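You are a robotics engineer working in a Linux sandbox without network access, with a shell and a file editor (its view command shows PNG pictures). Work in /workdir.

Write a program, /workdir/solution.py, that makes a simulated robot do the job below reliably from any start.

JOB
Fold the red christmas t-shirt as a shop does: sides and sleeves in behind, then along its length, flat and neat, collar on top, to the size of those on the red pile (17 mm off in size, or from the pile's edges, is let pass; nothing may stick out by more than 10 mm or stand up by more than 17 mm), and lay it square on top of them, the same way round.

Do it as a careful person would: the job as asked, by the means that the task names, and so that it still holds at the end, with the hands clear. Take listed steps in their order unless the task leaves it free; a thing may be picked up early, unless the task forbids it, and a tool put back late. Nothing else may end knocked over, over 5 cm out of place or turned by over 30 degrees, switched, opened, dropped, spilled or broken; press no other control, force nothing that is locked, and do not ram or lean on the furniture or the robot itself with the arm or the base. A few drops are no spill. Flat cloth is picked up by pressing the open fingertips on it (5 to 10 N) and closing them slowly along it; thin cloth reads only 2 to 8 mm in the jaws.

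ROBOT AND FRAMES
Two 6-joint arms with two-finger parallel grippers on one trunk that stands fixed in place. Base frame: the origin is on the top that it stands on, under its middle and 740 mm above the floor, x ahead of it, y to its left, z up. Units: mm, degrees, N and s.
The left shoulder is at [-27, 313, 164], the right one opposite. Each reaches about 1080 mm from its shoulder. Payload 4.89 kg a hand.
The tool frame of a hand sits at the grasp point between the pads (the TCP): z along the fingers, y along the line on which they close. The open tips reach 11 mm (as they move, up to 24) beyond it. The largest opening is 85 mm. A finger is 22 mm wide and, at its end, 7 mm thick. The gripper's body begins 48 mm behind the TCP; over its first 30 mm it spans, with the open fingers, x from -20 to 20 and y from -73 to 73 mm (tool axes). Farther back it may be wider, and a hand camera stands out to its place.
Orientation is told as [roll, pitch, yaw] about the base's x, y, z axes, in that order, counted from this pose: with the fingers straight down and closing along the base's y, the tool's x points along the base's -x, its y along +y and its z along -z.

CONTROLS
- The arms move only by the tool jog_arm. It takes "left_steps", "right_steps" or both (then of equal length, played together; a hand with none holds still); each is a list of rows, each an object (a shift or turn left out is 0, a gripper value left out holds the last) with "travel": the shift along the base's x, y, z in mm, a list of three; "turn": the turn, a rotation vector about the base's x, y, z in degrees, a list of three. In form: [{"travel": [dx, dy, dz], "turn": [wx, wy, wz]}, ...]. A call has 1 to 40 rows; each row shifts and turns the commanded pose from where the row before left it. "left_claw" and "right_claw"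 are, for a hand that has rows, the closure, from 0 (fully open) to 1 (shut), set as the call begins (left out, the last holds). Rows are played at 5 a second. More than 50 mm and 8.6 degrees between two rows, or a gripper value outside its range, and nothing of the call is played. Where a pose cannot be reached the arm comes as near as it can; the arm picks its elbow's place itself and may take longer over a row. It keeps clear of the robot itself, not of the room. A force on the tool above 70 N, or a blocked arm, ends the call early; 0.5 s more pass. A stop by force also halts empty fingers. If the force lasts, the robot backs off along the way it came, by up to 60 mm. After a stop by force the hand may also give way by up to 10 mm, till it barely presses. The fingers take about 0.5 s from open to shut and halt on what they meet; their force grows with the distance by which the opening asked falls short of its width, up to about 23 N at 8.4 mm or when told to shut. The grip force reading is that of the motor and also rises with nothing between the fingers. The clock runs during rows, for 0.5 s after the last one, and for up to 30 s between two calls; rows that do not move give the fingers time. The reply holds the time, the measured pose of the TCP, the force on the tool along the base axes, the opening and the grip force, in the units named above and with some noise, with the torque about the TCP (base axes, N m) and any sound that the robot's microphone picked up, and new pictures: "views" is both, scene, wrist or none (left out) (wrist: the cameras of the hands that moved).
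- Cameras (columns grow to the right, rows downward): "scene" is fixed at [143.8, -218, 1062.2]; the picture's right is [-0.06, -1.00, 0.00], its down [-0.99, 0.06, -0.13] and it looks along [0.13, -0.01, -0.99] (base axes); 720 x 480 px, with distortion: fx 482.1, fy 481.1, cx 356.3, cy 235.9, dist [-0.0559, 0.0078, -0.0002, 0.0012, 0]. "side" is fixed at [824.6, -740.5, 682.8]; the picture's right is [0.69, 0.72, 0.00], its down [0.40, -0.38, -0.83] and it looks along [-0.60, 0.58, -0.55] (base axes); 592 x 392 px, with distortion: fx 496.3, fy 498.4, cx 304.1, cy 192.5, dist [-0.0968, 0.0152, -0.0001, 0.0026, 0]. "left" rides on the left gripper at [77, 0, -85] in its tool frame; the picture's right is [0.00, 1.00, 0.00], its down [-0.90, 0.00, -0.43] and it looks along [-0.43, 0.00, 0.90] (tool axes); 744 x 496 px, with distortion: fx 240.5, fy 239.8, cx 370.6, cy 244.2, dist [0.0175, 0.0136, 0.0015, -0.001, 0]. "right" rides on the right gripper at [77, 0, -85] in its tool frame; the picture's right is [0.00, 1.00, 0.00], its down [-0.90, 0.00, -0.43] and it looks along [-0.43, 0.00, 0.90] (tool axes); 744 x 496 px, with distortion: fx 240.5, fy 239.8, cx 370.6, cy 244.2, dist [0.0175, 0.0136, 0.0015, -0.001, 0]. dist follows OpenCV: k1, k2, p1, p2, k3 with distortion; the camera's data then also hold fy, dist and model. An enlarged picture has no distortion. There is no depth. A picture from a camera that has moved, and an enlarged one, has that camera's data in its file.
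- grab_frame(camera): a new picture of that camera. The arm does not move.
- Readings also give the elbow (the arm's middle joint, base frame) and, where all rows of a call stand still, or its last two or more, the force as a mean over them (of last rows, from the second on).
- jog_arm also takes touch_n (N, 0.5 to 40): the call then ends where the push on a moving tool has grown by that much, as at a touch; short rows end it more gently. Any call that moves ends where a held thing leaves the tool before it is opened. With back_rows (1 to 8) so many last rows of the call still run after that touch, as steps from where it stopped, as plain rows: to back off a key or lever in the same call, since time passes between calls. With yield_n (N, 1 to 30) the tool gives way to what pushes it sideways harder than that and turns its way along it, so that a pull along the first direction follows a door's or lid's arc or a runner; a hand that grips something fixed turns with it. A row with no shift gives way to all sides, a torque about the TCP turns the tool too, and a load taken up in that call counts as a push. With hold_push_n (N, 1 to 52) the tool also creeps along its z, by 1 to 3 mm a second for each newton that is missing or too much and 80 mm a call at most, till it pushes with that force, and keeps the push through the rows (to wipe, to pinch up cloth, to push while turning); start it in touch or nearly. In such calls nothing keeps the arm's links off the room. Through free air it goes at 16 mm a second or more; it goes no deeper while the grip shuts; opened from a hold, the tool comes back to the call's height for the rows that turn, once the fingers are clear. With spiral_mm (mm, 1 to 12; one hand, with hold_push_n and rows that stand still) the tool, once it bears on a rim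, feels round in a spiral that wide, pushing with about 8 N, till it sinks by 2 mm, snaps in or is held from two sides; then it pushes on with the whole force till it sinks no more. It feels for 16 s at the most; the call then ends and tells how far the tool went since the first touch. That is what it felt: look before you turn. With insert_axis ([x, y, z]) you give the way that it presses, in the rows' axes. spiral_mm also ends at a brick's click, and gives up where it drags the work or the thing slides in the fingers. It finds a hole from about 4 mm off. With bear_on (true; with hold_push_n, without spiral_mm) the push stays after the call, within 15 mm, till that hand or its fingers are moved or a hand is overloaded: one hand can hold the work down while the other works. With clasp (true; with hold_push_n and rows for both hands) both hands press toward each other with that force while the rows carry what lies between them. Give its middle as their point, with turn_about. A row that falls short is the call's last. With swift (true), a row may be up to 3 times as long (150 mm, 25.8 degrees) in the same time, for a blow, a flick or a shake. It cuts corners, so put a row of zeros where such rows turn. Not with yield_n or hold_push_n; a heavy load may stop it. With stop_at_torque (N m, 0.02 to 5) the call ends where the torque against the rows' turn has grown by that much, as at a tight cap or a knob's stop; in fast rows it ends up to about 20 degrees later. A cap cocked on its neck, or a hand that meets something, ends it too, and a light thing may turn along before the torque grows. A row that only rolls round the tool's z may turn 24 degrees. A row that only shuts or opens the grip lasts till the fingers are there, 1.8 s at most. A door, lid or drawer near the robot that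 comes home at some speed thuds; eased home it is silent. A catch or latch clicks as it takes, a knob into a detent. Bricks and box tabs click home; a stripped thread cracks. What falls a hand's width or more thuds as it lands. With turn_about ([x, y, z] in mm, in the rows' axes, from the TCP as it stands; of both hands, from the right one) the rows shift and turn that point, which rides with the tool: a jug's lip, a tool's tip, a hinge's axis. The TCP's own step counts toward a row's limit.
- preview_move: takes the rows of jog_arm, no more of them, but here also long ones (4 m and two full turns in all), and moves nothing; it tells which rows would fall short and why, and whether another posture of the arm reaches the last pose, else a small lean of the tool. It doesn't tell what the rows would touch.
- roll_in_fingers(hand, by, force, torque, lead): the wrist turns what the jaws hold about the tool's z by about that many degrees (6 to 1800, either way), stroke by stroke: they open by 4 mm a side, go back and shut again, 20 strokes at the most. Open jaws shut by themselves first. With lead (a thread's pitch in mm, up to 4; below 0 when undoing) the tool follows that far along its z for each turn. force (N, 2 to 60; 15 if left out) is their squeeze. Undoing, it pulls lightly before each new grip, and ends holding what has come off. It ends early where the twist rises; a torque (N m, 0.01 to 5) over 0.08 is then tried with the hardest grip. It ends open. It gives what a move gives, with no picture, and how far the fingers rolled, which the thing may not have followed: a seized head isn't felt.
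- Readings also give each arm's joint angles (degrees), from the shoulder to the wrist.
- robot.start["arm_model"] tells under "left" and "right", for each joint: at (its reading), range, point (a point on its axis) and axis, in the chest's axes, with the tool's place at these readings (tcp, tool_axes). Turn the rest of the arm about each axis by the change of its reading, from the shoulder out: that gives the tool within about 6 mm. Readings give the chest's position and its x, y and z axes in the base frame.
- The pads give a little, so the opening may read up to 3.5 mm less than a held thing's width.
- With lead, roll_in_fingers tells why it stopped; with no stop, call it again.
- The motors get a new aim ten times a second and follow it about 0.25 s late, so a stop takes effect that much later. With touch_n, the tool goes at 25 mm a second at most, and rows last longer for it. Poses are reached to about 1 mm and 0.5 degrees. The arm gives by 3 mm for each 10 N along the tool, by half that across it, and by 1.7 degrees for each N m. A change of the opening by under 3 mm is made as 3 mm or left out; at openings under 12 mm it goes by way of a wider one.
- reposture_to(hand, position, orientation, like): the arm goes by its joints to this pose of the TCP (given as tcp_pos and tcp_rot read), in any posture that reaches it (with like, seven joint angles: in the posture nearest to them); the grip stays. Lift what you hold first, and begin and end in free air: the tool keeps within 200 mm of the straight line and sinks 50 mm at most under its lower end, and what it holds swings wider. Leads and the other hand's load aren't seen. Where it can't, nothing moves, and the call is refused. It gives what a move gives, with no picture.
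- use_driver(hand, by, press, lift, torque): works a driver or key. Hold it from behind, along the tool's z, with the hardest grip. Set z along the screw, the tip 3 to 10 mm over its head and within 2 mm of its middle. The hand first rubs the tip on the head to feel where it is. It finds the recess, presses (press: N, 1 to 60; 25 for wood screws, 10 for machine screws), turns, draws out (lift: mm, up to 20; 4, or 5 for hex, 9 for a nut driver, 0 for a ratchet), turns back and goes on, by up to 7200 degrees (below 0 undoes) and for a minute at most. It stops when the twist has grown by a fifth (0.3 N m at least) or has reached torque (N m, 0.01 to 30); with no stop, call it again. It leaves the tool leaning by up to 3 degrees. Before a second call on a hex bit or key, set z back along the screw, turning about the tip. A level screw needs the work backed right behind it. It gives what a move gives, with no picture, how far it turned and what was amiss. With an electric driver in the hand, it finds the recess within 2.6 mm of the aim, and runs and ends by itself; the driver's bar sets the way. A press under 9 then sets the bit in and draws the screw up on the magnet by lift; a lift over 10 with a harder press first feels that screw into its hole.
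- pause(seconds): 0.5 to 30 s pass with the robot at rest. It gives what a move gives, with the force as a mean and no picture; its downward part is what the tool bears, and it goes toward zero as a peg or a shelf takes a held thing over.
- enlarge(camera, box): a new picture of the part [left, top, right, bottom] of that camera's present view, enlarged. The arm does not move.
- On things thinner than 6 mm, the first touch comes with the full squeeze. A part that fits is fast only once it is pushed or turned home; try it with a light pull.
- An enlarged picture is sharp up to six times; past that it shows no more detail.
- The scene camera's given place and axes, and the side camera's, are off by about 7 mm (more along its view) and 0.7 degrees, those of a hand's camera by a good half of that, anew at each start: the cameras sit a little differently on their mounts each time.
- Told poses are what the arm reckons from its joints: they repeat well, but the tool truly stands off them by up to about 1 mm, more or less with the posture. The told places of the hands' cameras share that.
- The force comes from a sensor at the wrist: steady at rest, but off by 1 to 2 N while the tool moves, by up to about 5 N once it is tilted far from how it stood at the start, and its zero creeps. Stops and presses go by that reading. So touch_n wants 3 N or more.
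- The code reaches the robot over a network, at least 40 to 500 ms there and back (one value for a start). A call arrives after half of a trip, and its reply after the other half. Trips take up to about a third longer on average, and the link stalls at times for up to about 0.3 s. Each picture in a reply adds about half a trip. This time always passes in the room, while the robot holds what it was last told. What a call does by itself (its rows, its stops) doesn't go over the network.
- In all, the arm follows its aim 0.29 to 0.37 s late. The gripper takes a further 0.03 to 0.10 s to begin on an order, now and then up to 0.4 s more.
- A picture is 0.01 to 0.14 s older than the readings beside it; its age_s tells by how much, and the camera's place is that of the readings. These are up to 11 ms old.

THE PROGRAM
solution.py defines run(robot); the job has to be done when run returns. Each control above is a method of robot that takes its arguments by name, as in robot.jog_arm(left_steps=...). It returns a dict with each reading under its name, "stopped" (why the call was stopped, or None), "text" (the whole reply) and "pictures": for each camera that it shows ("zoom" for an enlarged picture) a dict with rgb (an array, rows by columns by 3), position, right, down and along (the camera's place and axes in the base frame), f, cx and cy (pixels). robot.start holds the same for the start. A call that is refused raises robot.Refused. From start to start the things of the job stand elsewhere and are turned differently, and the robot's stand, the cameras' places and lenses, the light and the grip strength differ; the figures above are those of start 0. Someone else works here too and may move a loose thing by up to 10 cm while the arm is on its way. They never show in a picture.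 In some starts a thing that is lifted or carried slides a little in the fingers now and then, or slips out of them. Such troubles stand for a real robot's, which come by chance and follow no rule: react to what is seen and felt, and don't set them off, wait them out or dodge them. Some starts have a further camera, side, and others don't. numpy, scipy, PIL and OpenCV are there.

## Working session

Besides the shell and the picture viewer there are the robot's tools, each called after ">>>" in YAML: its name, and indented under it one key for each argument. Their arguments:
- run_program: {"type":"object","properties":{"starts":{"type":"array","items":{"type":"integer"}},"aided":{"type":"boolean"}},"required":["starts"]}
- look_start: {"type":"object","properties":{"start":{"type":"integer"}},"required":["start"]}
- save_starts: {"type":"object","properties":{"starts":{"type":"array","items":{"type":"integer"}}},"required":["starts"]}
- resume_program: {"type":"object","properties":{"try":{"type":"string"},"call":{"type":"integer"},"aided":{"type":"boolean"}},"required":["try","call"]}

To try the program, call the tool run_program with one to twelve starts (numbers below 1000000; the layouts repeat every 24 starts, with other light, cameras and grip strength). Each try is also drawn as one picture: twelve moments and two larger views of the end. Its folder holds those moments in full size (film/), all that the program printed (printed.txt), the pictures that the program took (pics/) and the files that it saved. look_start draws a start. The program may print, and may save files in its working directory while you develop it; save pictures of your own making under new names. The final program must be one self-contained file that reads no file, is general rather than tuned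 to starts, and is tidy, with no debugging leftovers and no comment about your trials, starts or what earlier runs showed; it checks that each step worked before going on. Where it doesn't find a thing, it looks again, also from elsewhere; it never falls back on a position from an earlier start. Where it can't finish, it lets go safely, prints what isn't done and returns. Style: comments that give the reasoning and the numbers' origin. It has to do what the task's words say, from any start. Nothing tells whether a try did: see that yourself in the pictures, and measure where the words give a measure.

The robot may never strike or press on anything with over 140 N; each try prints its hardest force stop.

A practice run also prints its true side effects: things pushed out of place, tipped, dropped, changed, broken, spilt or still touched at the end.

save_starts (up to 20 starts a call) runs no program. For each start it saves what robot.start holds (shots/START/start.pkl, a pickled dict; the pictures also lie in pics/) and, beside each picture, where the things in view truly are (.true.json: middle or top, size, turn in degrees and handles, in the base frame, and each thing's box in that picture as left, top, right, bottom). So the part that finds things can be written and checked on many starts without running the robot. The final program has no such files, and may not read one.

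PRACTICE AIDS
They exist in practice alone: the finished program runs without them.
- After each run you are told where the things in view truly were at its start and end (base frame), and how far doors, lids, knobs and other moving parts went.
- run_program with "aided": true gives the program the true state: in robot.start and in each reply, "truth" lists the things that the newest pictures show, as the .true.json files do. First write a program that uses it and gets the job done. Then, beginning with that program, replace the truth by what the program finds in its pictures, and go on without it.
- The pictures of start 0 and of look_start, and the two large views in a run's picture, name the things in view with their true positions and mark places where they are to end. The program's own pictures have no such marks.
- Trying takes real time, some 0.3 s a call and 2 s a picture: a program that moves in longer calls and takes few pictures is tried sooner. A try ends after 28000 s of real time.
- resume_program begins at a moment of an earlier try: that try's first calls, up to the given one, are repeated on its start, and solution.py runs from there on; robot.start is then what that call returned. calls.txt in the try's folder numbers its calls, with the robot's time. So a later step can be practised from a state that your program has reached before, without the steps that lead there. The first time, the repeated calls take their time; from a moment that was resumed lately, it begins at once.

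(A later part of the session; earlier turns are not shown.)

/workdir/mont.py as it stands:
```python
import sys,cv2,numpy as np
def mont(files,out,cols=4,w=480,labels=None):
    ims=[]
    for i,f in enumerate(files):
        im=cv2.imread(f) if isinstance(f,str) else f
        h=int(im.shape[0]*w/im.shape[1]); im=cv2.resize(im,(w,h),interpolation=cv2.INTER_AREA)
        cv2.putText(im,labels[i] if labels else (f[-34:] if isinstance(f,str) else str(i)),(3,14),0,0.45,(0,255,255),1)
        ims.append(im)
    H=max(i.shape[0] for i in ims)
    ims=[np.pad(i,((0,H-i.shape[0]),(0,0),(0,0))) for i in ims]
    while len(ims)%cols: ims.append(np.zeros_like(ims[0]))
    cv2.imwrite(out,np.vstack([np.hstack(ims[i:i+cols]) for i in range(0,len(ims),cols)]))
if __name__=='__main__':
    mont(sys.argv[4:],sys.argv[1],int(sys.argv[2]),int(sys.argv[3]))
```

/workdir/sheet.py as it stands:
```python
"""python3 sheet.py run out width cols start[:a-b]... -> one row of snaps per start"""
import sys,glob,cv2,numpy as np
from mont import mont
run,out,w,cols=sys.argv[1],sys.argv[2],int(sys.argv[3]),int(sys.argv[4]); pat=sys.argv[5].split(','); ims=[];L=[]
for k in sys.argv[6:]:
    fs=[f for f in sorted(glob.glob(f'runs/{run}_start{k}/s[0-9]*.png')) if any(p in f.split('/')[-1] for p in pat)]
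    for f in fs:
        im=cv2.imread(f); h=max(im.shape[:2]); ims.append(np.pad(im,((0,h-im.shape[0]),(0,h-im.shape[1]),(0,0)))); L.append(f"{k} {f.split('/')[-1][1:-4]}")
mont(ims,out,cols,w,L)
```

View /workdir/v/m.png

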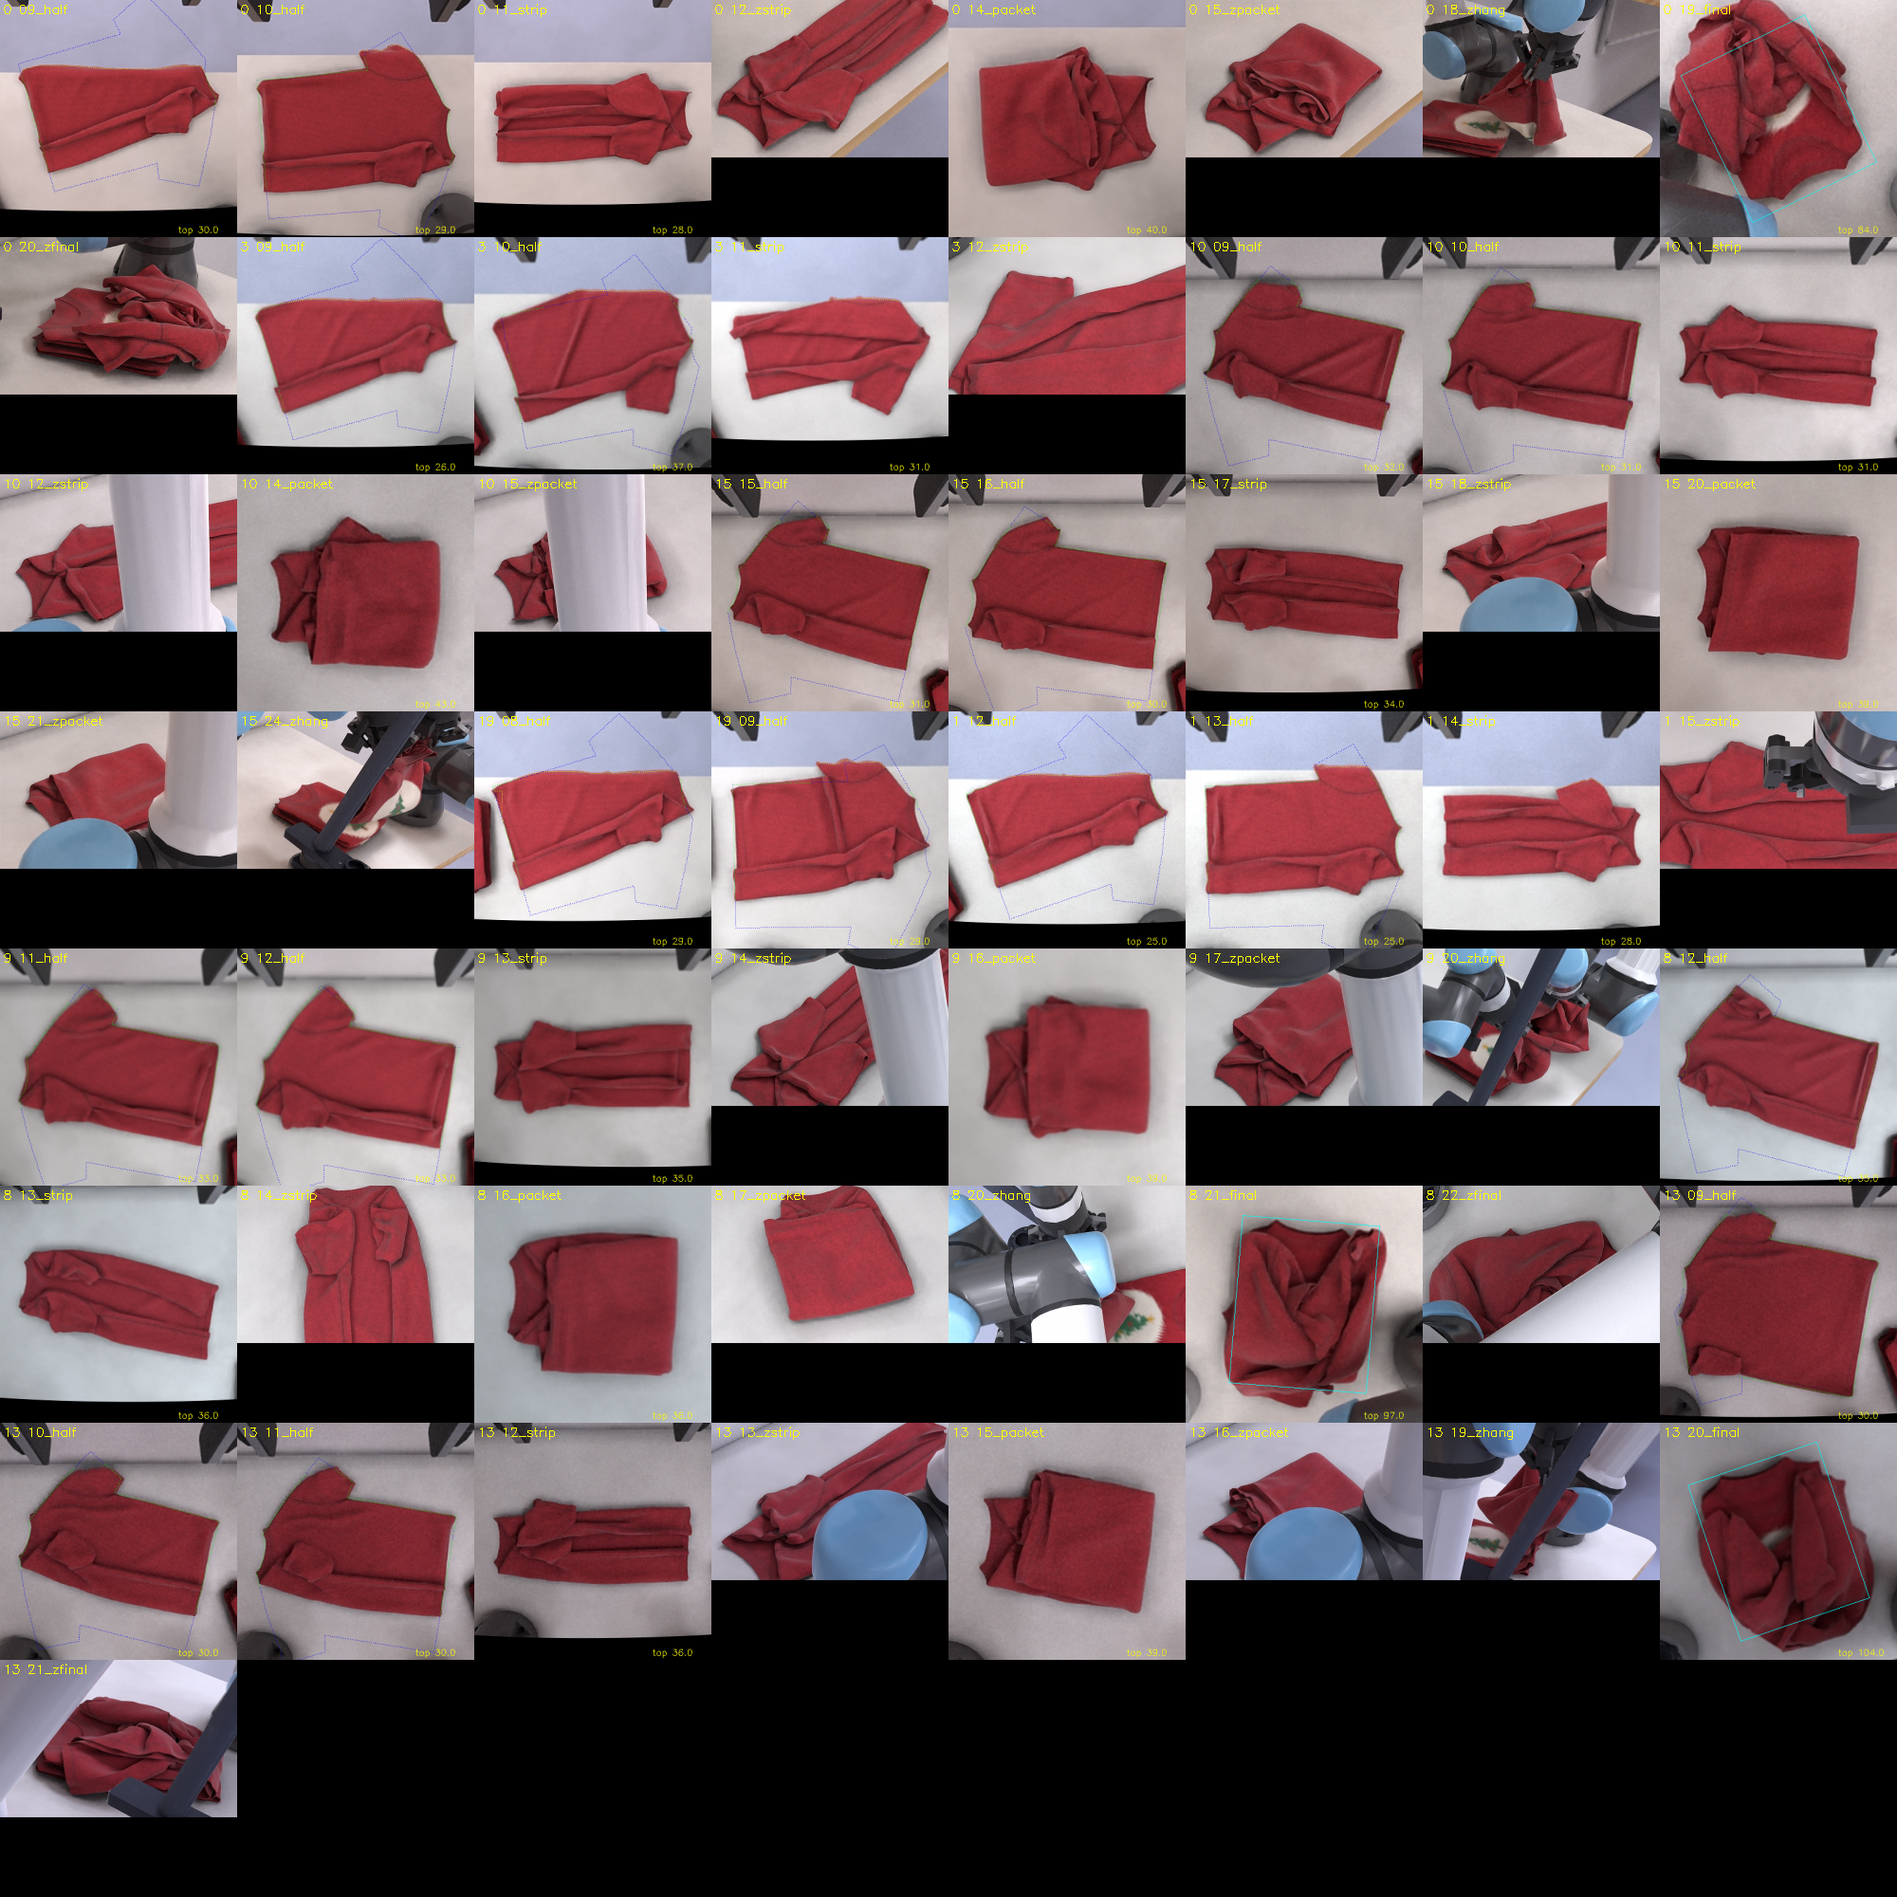

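```bash
cd /workdir && ls; for s in 15 0 8 13 9; do echo "== $s"; sed -n '/^packet/,$p' runs/020_start$s/log.txt | grep -v "^    T\|^snap" | head -22 | cut -c1-175; done
```

```text
arm.py
build.sh
coll.py
dbg.py
dry.sh
e1.py
e10.py
e2.py
e3.py
e4.py
e5.py
e6.py
e7.py
e8.py
e9.py
ed.py
fake.py
fit.pkl
fit0.py
fit1.py
fit2.py
last.sh
lg.py
lib0.py
lib1.py
lib2.py
mont.py
pics
runs
sheet.py
shots
solution.py
src
src_018
start0
t1.py
t10.py
t11.py
t12.py
t13.py
t14.py
t15.py
t2.py
t3.py
t4.py
t5.py
t6.py
t7.py
t8.py
t9.py
tr.sh
util.py
v
== 15
packet [183, 229.7] [[6, 207], [0, 217]] [89, 91, 89, 88, 90, 90] [87, 87, 87, 90, 91, 91]
choice 64.4 [1, 0] 2
   pinch/press 425.5 | [433,288,8,-167,16,-2] F[1,0,2] 48.4/0 | [282,288,5,-4,-8,4] F[0,0,2] 48.4/0
   pinch/press 426.4 | [433,288,6,-167,16,-2] F[0,0,2] 48.4/0 | [282,288,3,-4,-8,4] F[0,0,2] 48.4/1
   pinch/press 427.2 | [433,288,4,-167,16,-2] F[1,0,3] 48.4/0 | [282,288,1,-4,-8,4] F[0,1,4] 48.4/1
   pinch/press 428.1 | [433,288,3,-167,16,-2] F[0,0,5] 48.4/0 | [282,288,0,-4,-8,4] F[0,1,4] 48.8/1
   pinch/press 429.0 | [433,288,2,-167,16,-2] F[0,0,7] 48.8/0 | [282,288,-1,-4,-8,4] F[0,1,5] 48.8/1
   lay_on_pile/pinch 430.4 | [433,282,2,-167,16,-2] F[1,1,6] 36.3/0 | [281,282,0,-4,-8,4] F[0,2,6] 34.3/1
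   lay_on_pile/pinch 431.9 | [432,276,3,-167,16,-2] F[1,2,7] 21.4/0 | [281,276,0,-4,-8,4] F[0,2,8] 21.8/2
   lay_on_pile/pinch 432.8 | [432,270,2,-167,16,-2] F[1,3,7] 11.7/0 | [280,270,0,-4,-8,4] F[1,3,8] 12.9/5
   lay_on_pile/pinch 434.2 | [431,264,2,-167,16,-2] F[1,2,6] 4.3/8 | [280,264,0,-4,-8,4] F[1,3,8] 7.4/10
   lay_on_pile/follow 437.4 | [424,152,255,-182,8,-3] F[1,0,0] 3.5/6 | [273,152,255,-4,-7,3] F[1,1,-1] 6.2/7
   lay_on_pile/follow 442.7 | [3,-139,250,-84,6,23] F[0,-1,1] 3.5/6 | [16,-295,250,99,-10,33] F[0,1,0] 5.9/6
    preview left hand would fall short: row 11, 12, 13 (row 11: the arm would meet the other arm; short by 25.0 mm and 3.0 degrees; another posture of the arm reaches the last
right hand would fall short: row 1, 2, 3, 4, 5, 6, 7, 8, 9, 10, 11, 12, 13 (row 
    preview right hand would fall short: row 1, 2, 3, 4, 5, 6, 7, 8, 9, 10, 11, 12, 13, 14, 15, 16, 17, 18 (row 1: the arm would meet the other arm; short by 4.0 mm and 4.0 de
    preview left hand would fall short: row 13, 14 (row 13: the arm would meet the other arm; short by 4.0 mm and 1.0 degrees; another posture of the arm reaches the last pose
right hand would fall short: row 1, 2, 3, 4, 5, 6, 7, 8, 9, 10, 11, 12, 13 (row 1: th
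TROUBLE there is no free way ['lay_on_pile:1548', 'follow:478', 'move:369', 'plan:338']
   <module>/set_down 449.3 | [314,216,90,-84,20,16] F[1,-1,3] 3.5/5 | [326,60,90,99,-14,28] F[0,1,0] 5.9/6
   set_down/release 450.4 | [314,216,90,-84,20,16] F[0,-1,2] 30.4/0 | [326,60,90,99,-14,28] F[0,1,0] 30.0/0
   set_down/release 451.9 | [314,216,140,-84,20,16] F[1,-1,1] 30.4/0 | [326,60,140,99,-14,28] F[1,1,-1] 30.0/0
== 0
packet [210.9, 252.4] [[7, 169], [6, 167]] [88, 88, 90, 91, 100, 96] [86, 87, 85, 89, 104, 83]
choice 50.6 [0, 1] 4
   pinch/press 307.7 | [404,-250,7,5,12,-5] F[0,0,0] 48.2/0 | [226,-264,6,5,16,-2] F[0,-1,0] 47.9/0
   pinch/press 308.6 | [404,-250,5,5,12,-5] F[0,0,0] 48.2/0 | [226,-264,4,5,16,-2] F[0,-1,1] 47.9/0
   pinch/press 309.6 | [404,-250,2,5,12,-5] F[0,0,1] 48.2/0 | [226,-264,2,5,16,-2] F[1,-1,2] 47.9/0
   pinch/press 310.5 | [404,-250,0,5,12,-5] F[-1,1,4] 48.2/0 | [226,-264,1,5,16,-2] F[-1,-1,7] 47.9/0
   pinch/press 311.4 | [404,-250,-1,5,12,-5] F[-1,0,6] 49.0/1 | [226,-264,0,5,16,-2] F[-2,-2,8] 47.9/0
   lay_on_pile/pinch 312.3 | [404,-244,0,5,12,-5] F[1,-3,5] 36.7/2 | [225,-258,1,5,16,-2] F[1,-4,7] 37.1/1
   lay_on_pile/pinch 313.9 | [403,-238,0,5,12,-5] F[1,-4,7] 23.8/2 | [225,-252,1,5,16,-2] F[0,-2,12] 24.1/0
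   lay_on_pile/pinch 315.5 | [403,-232,0,5,12,-5] F[1,-4,6] 13.3/3 | [224,-246,2,5,16,-2] F[0,-3,13] 11.9/1
   lay_on_pile/pinch 317.0 | [402,-226,-1,5,12,-5] F[1,-3,7] 7.6/10 | [224,-240,1,5,16,-2] F[1,-5,13] 4.0/8
   lay_on_pile/follow 320.0 | [396,-159,217,5,16,1] F[0,0,0] 7.2/9 | [218,-173,217,5,10,17] F[0,0,0] 3.6/7
   lay_on_pile/follow 325.6 | [212,360,212,116,30,-26] F[0,-1,-1] 6.1/7 | [294,195,212,116,27,-16] F[0,-2,0] 3.6/7
   lay_on_pile/follow 329.5 | [81,296,55,112,13,-38] F[2,2,7] 7.2/10 | [163,131,55,116,25,-7] F[1,-1,0] 3.6/7
   lay_on_pile/release 331.4 | [81,296,55,112,13,-38] F[0,0,0] 29.9/0 | [163,131,55,116,25,-7] F[0,-1,0] 29.5/0
   lay_on_pile/release 334.2 | [27,269,105,105,17,-39] F[0,-1,0] 29.9/0 | [109,105,105,116,31,-9] F[0,-2,0] 29.5/0
   <module>/look 339.7 | [263,210,300,0,19,-2] F[0,0,0] 85.3/0 | [381,-462,260,100,2,1] F[0,0,1] 29.5/0
TRUTH [{'name': 'red christmas t-shirt', 'centre': [187, 266, 50], 'corners': [[291, 228, 34], [244, 353, 22], [63, 288, 50], [127, 120, 53]], 'top_z': 84, 'own_corners': [[26
real 1929.7 23.1
== 8
packet [200.7, 238.8] [[5, 190], [1, 221]] [97, 99, 99, 100, 100, 99] [97, 99, 99, 100, 99, 94]
choice 25.6 [1, 0] 2
   pinch/press 323.2 | [494,310,6,-2,6,6] F[0,0,2] 47.9/0 | [324,284,6,-2,-6,6] F[0,-1,1] 47.9/0
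   pinch/press 324.1 | [494,310,4,-2,6,6] F[0,0,2] 47.9/0 | [324,284,4,-2,-6,6] F[0,-1,1] 47.9/0
   pinch/press 325.1 | [494,310,2,-2,6,6] F[0,-1,2] 47.9/0 | [324,284,2,-2,-6,6] F[0,-1,2] 47.9/0
   pinch/press 326.1 | [494,310,1,-2,6,6] F[-1,-1,6] 47.9/0 | [324,284,0,-2,-6,6] F[0,-1,3] 47.9/1
   pinch/press 327.0 | [494,310,0,-2,6,6] F[-1,-2,6] 47.9/0 | [324,284,-1,-2,-6,6] F[0,-2,5] 47.9/1
   lay_on_pile/pinch 328.5 | [493,304,1,-2,6,6] F[0,3,7] 35.7/1 | [324,278,-1,-2,-6,6] F[1,1,6] 36.7/1
   lay_on_pile/pinch 330.1 | [493,298,1,-2,6,6] F[-1,3,8] 22.8/2 | [324,272,-1,-2,-6,6] F[0,0,7] 24.1/1
   lay_on_pile/pinch 331.6 | [493,292,1,-2,6,6] F[0,2,8] 10.9/2 | [324,266,-1,-2,-6,6] F[0,2,11] 10.5/1
   lay_on_pile/pinch 333.1 | [493,286,0,-2,6,6] F[-1,2,10] 4.1/14 | [323,260,-1,-2,-6,6] F[0,2,11] 4.4/35
   lay_on_pile/follow 336.2 | [490,181,255,-2,5,1] F[0,-1,0] 4.1/13 | [320,155,255,-2,-7,5] F[0,0,-1] 4.4/35
   lay_on_pile/follow 341.3 | [42,-111,250,85,2,3] F[0,0,1] 3.7/12 | [-3,-282,250,85,-14,27] F[0,-1,0] 4.1/34
   lay_on_pile/follow 345.5 | [225,-126,56,85,3,3] F[-1,0,2] 3.7/12 | [180,-297,56,85,-16,40] F[-3,-3,5] 4.1/35
   lay_on_pile/release 347.5 | [225,-126,56,85,3,3] F[0,0,2] 29.6/0 | [180,-297,56,85,-16,40] F[0,-2,1] 29.9/0
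   lay_on_pile/release 350.1 | [285,-131,106,85,3,3] F[0,0,0] 29.6/0 | [240,-302,106,85,-16,42] F[0,-2,0] 29.9/0
   <module>/look 355.2 | [380,462,260,85,1,0] F[1,0,0] 29.6/0 | [272,-203,300,0,17,1] F[-1,0,1] 85.3/0
TRUTH [{'name': 'red christmas t-shirt', 'centre': [119, -200, 54], 'corners': [[-19, -210, 2], [242, -312, 55], [242, -120, 43], [19, -105, 7]], 'top_z': 97, 'own_corners': [
real 1866.7 19.4
== 13
packet [182.6, 244] [[0, 230], [5, 183]] [91, 88, 90, 91, 88, 88] [82, 85, 87, 89, 90, 88]
choice 91.2 [1, 0] 2
   pinch/press 374.6 | [370,271,13,-175,23,-13] F[-1,0,1] 48.4/0 | [228,340,13,-3,6,-19] F[0,-1,0] 47.5/0
   pinch/press 375.7 | [370,271,11,-175,23,-13] F[-1,0,2] 48.4/0 | [228,340,10,-3,6,-19] F[0,-1,2] 47.5/0
   pinch/press 376.8 | [370,271,9,-175,23,-13] F[-1,0,4] 48.4/0 | [228,340,9,-3,6,-19] F[0,-2,4] 48.0/0
   pinch/press 377.9 | [370,271,8,-175,23,-13] F[-1,0,4] 48.4/0 | [228,340,8,-3,6,-19] F[0,-3,5] 48.4/0
   pinch/press 379.1 | [370,271,7,-175,23,-13] F[-2,-1,7] 48.8/1 | [228,340,7,-3,6,-19] F[0,-3,5] 48.4/0
   lay_on_pile/pinch 380.8 | [369,265,7,-175,23,-13] F[-1,1,4] 36.4/0 | [227,334,6,-3,6,-19] F[0,-1,3] 36.0/0
   lay_on_pile/pinch 381.9 | [368,259,6,-175,23,-13] F[-1,1,4] 22.1/0 | [226,328,5,-3,6,-19] F[0,0,3] 23.6/0
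   lay_on_pile/pinch 383.6 | [367,253,5,-175,23,-13] F[0,2,7] 10.0/1 | [225,322,3,-3,6,-19] F[0,0,4] 12.0/0
   lay_on_pile/pinch 385.4 | [366,247,4,-175,23,-13] F[0,3,10] 3.6/13 | [224,316,2,-3,6,-19] F[1,2,8] 2.4/4
   lay_on_pile/follow 388.8 | [350,142,251,-185,20,-2] F[0,-1,0] 3.1/12 | [208,211,251,-9,3,-16] F[0,-1,-1] 2.4/5
   lay_on_pile/follow 396.4 | [6,-151,246,-72,3,14] F[0,0,0] 3.1/12 | [100,-283,246,109,42,33] F[2,2,0] 2.4/5
   lay_on_pile/follow 401.3 | [180,-92,51,-71,1,4] F[-1,-1,0] 3.1/12 | [275,-224,51,109,9,13] F[0,-1,0] 2.4/4
   lay_on_pile/release 402.6 | [180,-92,51,-71,1,4] F[-1,-1,0] 30.4/0 | [275,-224,51,109,9,13] F[0,-1,0] 30.4/0
   lay_on_pile/release 405.6 | [237,-72,101,-71,1,4] F[0,-1,-1] 30.4/0 | [332,-205,101,109,9,13] F[0,-1,0] 30.4/0
   <module>/look 410.8 | [383,462,260,-71,2,0] F[-1,-1,0] 30.4/0 | [293,-175,300,0,15,0] F[1,-1,-1] 85.2/0
TRUTH [{'name': 'red christmas t-shirt', 'centre': [127, -200, 54], 'corners': [[14, -187, 24], [105, -315, 8], [275, -227, 49], [182, -55, 20]], 'top_z': 104, 'own_corners': 
real 1975.7 26.0
== 9
packet [201.9, 235.7] [[3, 174], [3, 176]] [94, 91, 90, 88, 94, 95] [83, 86, 88, 91, 101, 88]
choice 70.5 [1, 0] 2
   pinch/press 330.6 | [436,265,4,-168,9,1] F[-1,0,1] 48.3/0 | [266,264,4,0,-3,4] F[0,0,2] 48.1/0
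   pinch/press 331.5 | [436,265,2,-168,9,1] F[-1,-1,1] 48.3/0 | [266,264,3,0,-3,4] F[0,1,4] 48.1/0
   pinch/press 332.5 | [436,265,0,-168,9,1] F[-2,0,3] 48.3/0 | [266,264,1,0,-3,4] F[0,0,4] 48.3/1
   pinch/press 333.4 | [436,265,-1,-168,9,1] F[-2,0,5] 48.3/1 | [266,264,0,0,-3,4] F[0,0,5] 48.3/1
   lay_on_pile/pinch 335.1 | [436,259,0,-168,9,1] F[1,0,5] 34.5/0 | [266,258,1,0,-3,4] F[0,2,5] 36.1/0
   lay_on_pile/pinch 336.7 | [436,253,0,-168,9,1] F[0,1,5] 22.3/0 | [266,252,2,0,-3,4] F[0,2,6] 24.4/1
   lay_on_pile/pinch 338.4 | [436,247,1,-168,9,1] F[-1,2,7] 10.8/2 | [266,246,2,0,-3,4] F[0,3,8] 10.3/1
   lay_on_pile/pinch 339.9 | [436,241,1,-168,9,1] F[0,2,8] 4.4/38 | [266,240,1,0,-3,4] F[0,2,6] 3.9/38
   lay_on_pile/follow 343.0 | [436,166,216,-180,6,1] F[-1,0,-1] 4.4/38 | [266,165,216,0,-6,5] F[0,1,0] 3.9/38
   lay_on_pile/follow 348.3 | [10,-140,211,-92,4,25] F[0,0,-2] 3.7/38 | [9,-314,211,89,-16,36] F[1,4,1] 3.7/38
TROUBLE there is no free way ['lay_on_pile:1548', 'follow:478', 'move:369', 'plan:338']
   <module>/set_down 354.5 | [320,181,90,-92,14,16] F[0,0,0] 3.7/38 | [320,6,90,89,-16,36] F[1,3,2] 3.7/38
   set_down/release 355.6 | [320,181,90,-92,14,16] F[0,-1,0] 29.7/0 | [320,6,90,89,-16,36] F[1,3,2] 29.9/0
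   set_down/release 357.3 | [320,181,140,-92,14,16] F[0,0,-1] 29.7/0 | [320,6,140,89,-16,36] F[1,3,1] 29.7/0
   shirt/look 361.5 | [436,94,380,0,15,0] F[-1,0,0] 84.9/0 | [391,-462,260,89,0,0] F[0,0,0] 29.9/0
ready? 0.08 [662.2, 39.4] 154.0 False
spread 0.16 [False, False, False, False] False
choice 0.26 [0] 2
tip [401.7, -3] [-0.79, 0.61]
   pinch/press 365.8 | [392,4,0,52,0,0] F[-2,1,13] 40.5/2 | [380,-462,260,0,0,0] F[0,0,0] 29.9/0
```

```bash
cd /workdir && python3 mont.py v/m.png 4 500 runs/020_start{15,0,8,13,9}/s*wlift*.png runs/020_start15/s*zhang.png runs/020_start15/s*zpacket.png
```

```text
(no output)
```

View /workdir/v/m.png

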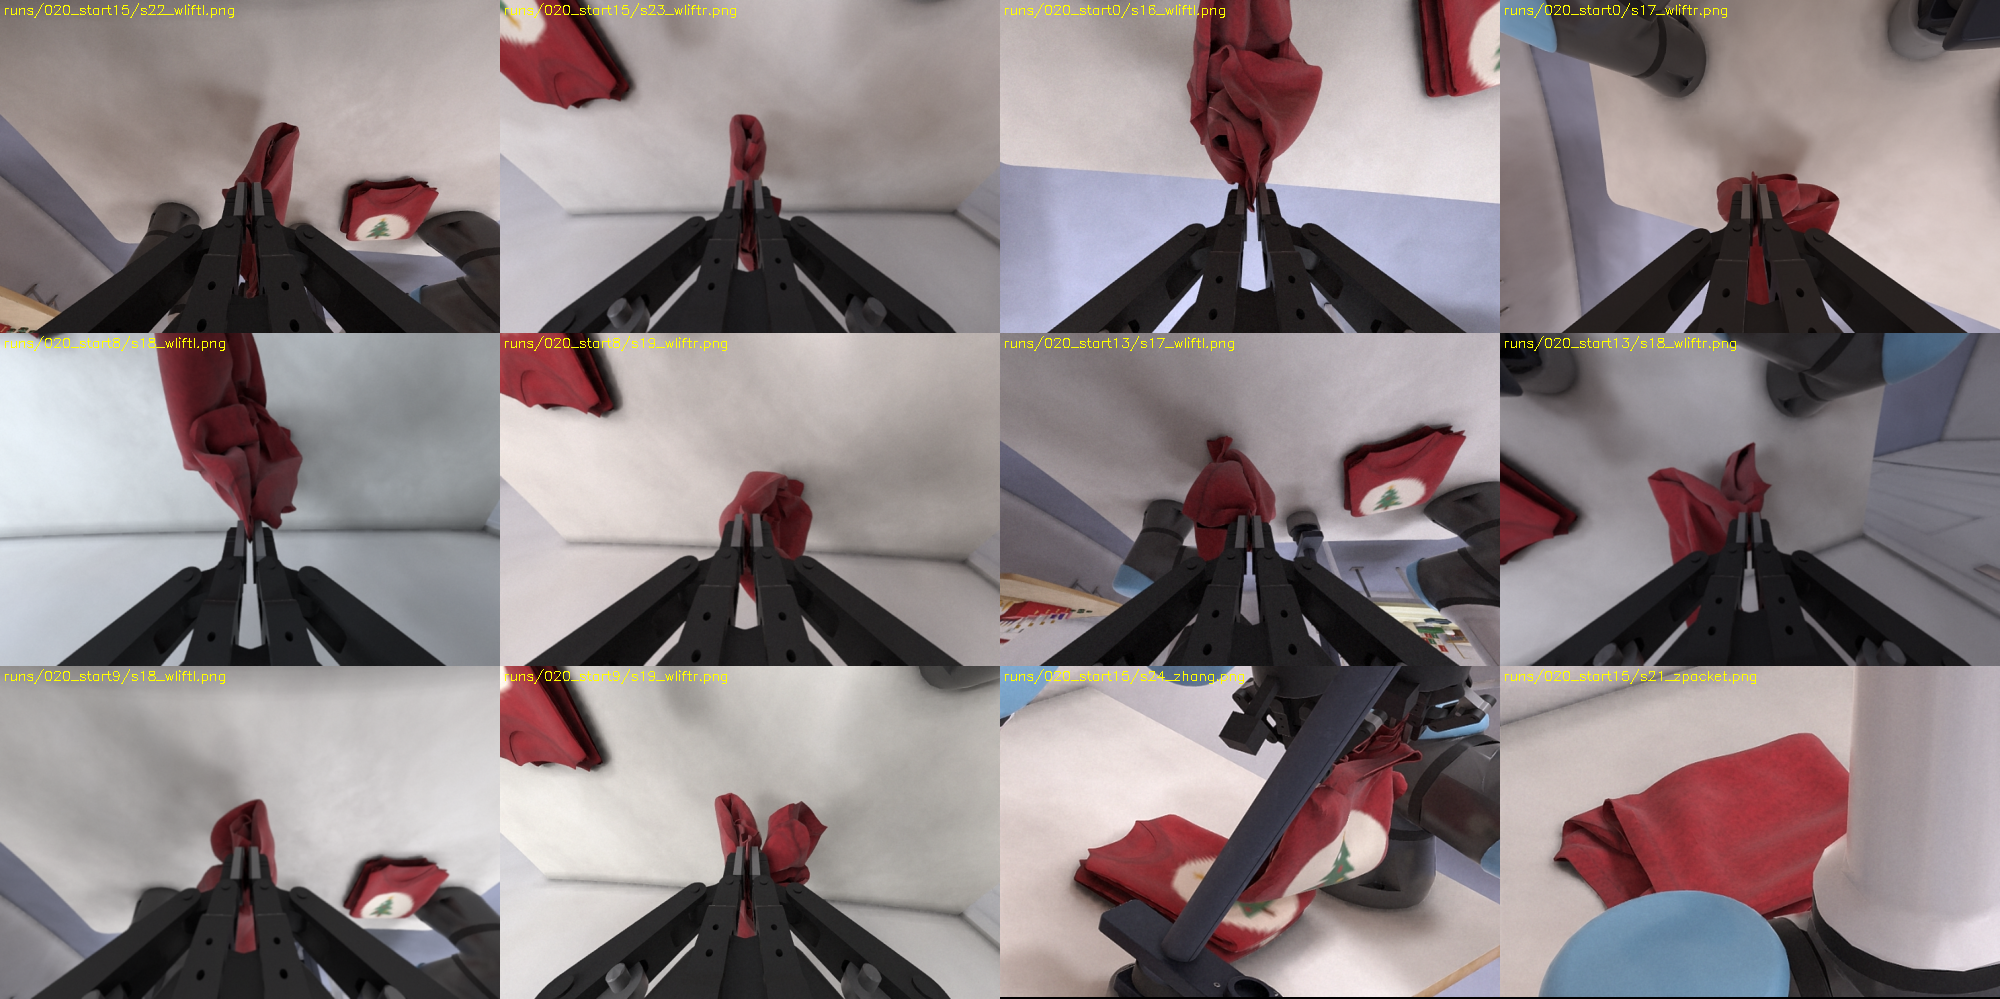

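```bash
cd /workdir; ls runs | sed 's/_.*//' | uniq -c | tr '\n' ' '; cat t15.py; cat dry.sh; cat t2.py | head -80
```

```text
      1 003       2 004       3 005       1 006       2 007       4 008       7 009      12 010       6 011      12 012      12 013      12 014       1 015       1 016       1 017       1 018      12 019      12 020 """lay on pile: feasibility per layout"""
import sys,os,numpy as np
os.makedirs('/tmp/f_start0',exist_ok=True); src=open('solution.py').read(); os.chdir('/tmp/f_start0'); exec(src)
PILES={0:(128,219,116),1:(194,184,114),2:(264,175,86),4:(217,195,62),5:(209,-223,-64),6:(308,364,91),7:(218,152,65),8:(145,-207,-95),9:(134,-227,-90),11:(197,-207,-83),13:(176,-175,-72),14:(251,-272,-74),16:(267,-276,-99),18:(90,-170,-90),19:(297,217,88),20:(264,-224,-70),21:(282,212,102),23:(264,-119,-109)}
for k in map(int,sys.argv[1:]):
    px,py,pa=PILES[k]; pile=Frame((px,py),heading(pa+90.)); hang=180; out=[]
    for order in ((0,1),(1,0)):
      for lean in (0,):
       for flip in ((0,0),(0,1),(1,0),(1,1)):
        cols=np.array([-1,1])*78; yaw=wrap(closing(pile.axis)+180*np.array(flip))
        way=np.array([both(pile(cols,-112+w),42+z,yaw,(0,-np.sign(py)*lean*f),ALOFT if z>80 else HOLDING) for w,z,f in ((-10,hang+45,1),(-10,hang-5,1),(.25*hang,.8*hang,.8),(.7*hang,.42*hang,.4),(hang+12,12,0))])[:,order]
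        poses,cost,room=make_room(way,[0,0],[(np.array([1.0,0,0]),600),(np.array([-1.0,0,0]),205.0)],True)
        out.append((round(cost),round(room),order,lean,poses))
    out.sort(key=lambda o:o[0]); print(k,[o[:4] for o in out[:3]],out[0][4][1].round().astype(int).tolist())
for k in "$@"; do echo $k; done | OMP_NUM_THREADS=1 xargs -P2 -I{} python3 t2.py {} 2>&1 | grep -E "^([0-9]+ t|EXC|Trou|  File|[A-Za-z]+Error)" | cut -c1-400
"""dry run: kinematic robot, painted scene, scripted cloth"""
import sys,os,json,numpy as np
from fake import Fake
k=int(sys.argv[1]); os.makedirs(f'/tmp/f_start{k}',exist_ok=True); src=open('solution.py').read(); os.chdir(f'/tmp/f_start{k}'); open('log.txt','w'); os.system('rm -f s*.png')
exec(src); P['attempts']=1; exec(open('/workdir/dbg.py').read())
for a in sys.argv[2:]: P[a.split('=')[0]]=float(a.split('=')[1])
PILES={0:(128,219,116),1:(194,184,114),2:(264,175,86),4:(217,195,62),5:(209,-223,-64),6:(308,364,91),7:(218,152,65),8:(145,-207,-95),9:(134,-227,-90),11:(197,-207,-83),13:(176,-175,-72),14:(251,-272,-74),16:(267,-276,-99),18:(90,-170,-90),19:(297,217,88),20:(264,-224,-70),21:(282,212,102),23:(264,-119,-109)}
try: PILES.update({int(a):b for a,b in json.load(open('/workdir/piles.json')).items()})
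except Exception: pass
FA=LAY in (0,1,2,3,4,6,7,12,19,21); END={4:408,13:553,9:606,10:606,15:602,17:605,18:606}.get(LAY,450 if FA else 657)
px,py,pa=PILES[LAY]; PF=Frame((px,py),heading(pa+90.))
R=Fake(LAY); R.start['pictures'].pop('side',None); t=json.load(open(f'/workdir/shots/{LAY}/pics/000_scene.true.json'))['things']; t=[q for q in t if 'christmas' in q['name']]
c=np.array(t[0]['centre'][:2]) if t else np.array([230,-130*np.sign(py)]); CL=[c+heading(np.arange(0,360,30.)+LAY*40)*np.array([130,80,90,95,85,80,120,80,90,95,85,80])[:,None]]
def grab(camera):
    if camera=='scene': return {}
    p=dict(R.start['pictures'][camera]); T=Rotation.from_euler('xyz',R.st[camera+'_tcp_rot'],degrees=True).as_matrix()*[-1,1,-1]
    p.update(position=np.array(R.st[camera+'_tcp_pos'])+T@[77,0,-85],right=T@[0,1,0],down=T@unit([-.9,0,-.43]),along=T@unit([-.43,0,.9]))
    im=np.full((496,744,3),200,np.uint8); v=View(p)
    def poly(q,z,col):
        q=resampled(np.array(q,float)); cv2.fillPoly(im,[np.int32(np.stack(v.pixels(q,z),-1)*8)],col,cv2.LINE_AA,3)
    poly([(END,-500),(END+400,-500),(END+400,500),(END,500)],0,(150,160,190) if FA else (240,240,240))
    for q in CL: poly(q,3,(160,40,50))
    poly(PF(*(FOLDED/2*[[-1,-1],[1,-1],[1,1],[-1,1]]).T),42,(160,40,50)); ring=heading(np.arange(0,360,10.))
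    poly(PF(0,-55)+67*ring,42,(220,215,200)); poly(PF(0,-55)+25*ring,42,(40,130,70)); p['rgb']=im
    return dict(R.st,pictures={camera:p})
R.grab_frame=grab
def hook(cls,name,before=None,after=None):
    f=getattr(cls,name)
    def g(s,*a,**k):
        if before: before(s,*a)
        r=f(s,*a,**k)
        if after: after(s,r,*a)
        return r
    setattr(cls,name,g)
def tail(s,choice,*a):
    if not s.holding and len(choice.hands)==1:
        sg=-np.sign(py); b=(sg*PF(*(FOLDED/2*[[-1,-1],[1,-1],[1,1],[-1,1]]).T)[:,1]).max(); x=min(380,END-(100 if FA else 188))
        CL[:]=[np.array([(x,sg*(b+165)),(x+40,sg*(b+230)),(x+40,sg*(b+380)),(x-40,sg*(b+380)),(x-40,sg*(b+230))])]
hook(Arms,'pinch',tail)
def laid(s,r,*a):
    f=Frame((min(END-35,s.table.wall-110,460),r[1]),(-1,0)); CL[:]=[f(*np.array([(160,0),(162,240),(215,290),(-215,290),(-162,240),(-160,0)],float).T)]
hook(Spreader,'lay_towards_robot',after=laid)
S={}
def flat(s,r,*a):
    CL[:]=[min(s.layouts,key=lambda f:length(f(0,210)-r))(*PATTERN.T)]; S['lo'],S['hi']=-999,999
hook(Spreader,'lay_by_hem',after=flat)
def paint(f): CL[:]=[f(np.clip(PATTERN[:,0],S['lo'],S['hi']),PATTERN[:,1])]
def folded(s,r,side,line,*a): S['hi' if side>0 else 'lo']=side*np.mean(line); paint(r)
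hook(Folder,'fold_side',after=folded); hook(Folder,'look_again',before=lambda s,f:paint(f))
def packet(s,r,*a): CL[:]=[r(np.clip(PATTERN[:,0],-93,93),np.maximum(PATTERN[:,1]-208,0))]
hook(Folder,'fold_length',after=packet)
run(R); L=[l.strip() for l in open('log.txt') if not l.startswith(' ')]
print(k,'t',R.st['time_s'],L[-1],[l[7:-2].replace(', ','').replace(' (','(') for l in L if l.startswith('choice')],*[l for l in L if l.startswith(('TROUBLE','layouts'))])
if any(l.startswith('EXC') for l in L): print(open('log.txt').read()[-900:])
```

```bash
cd /workdir && python3 sheet.py 019 v/m.png 250 8 strip,packet,hang,final 20 14 2 8
```

```text
(no output)
```

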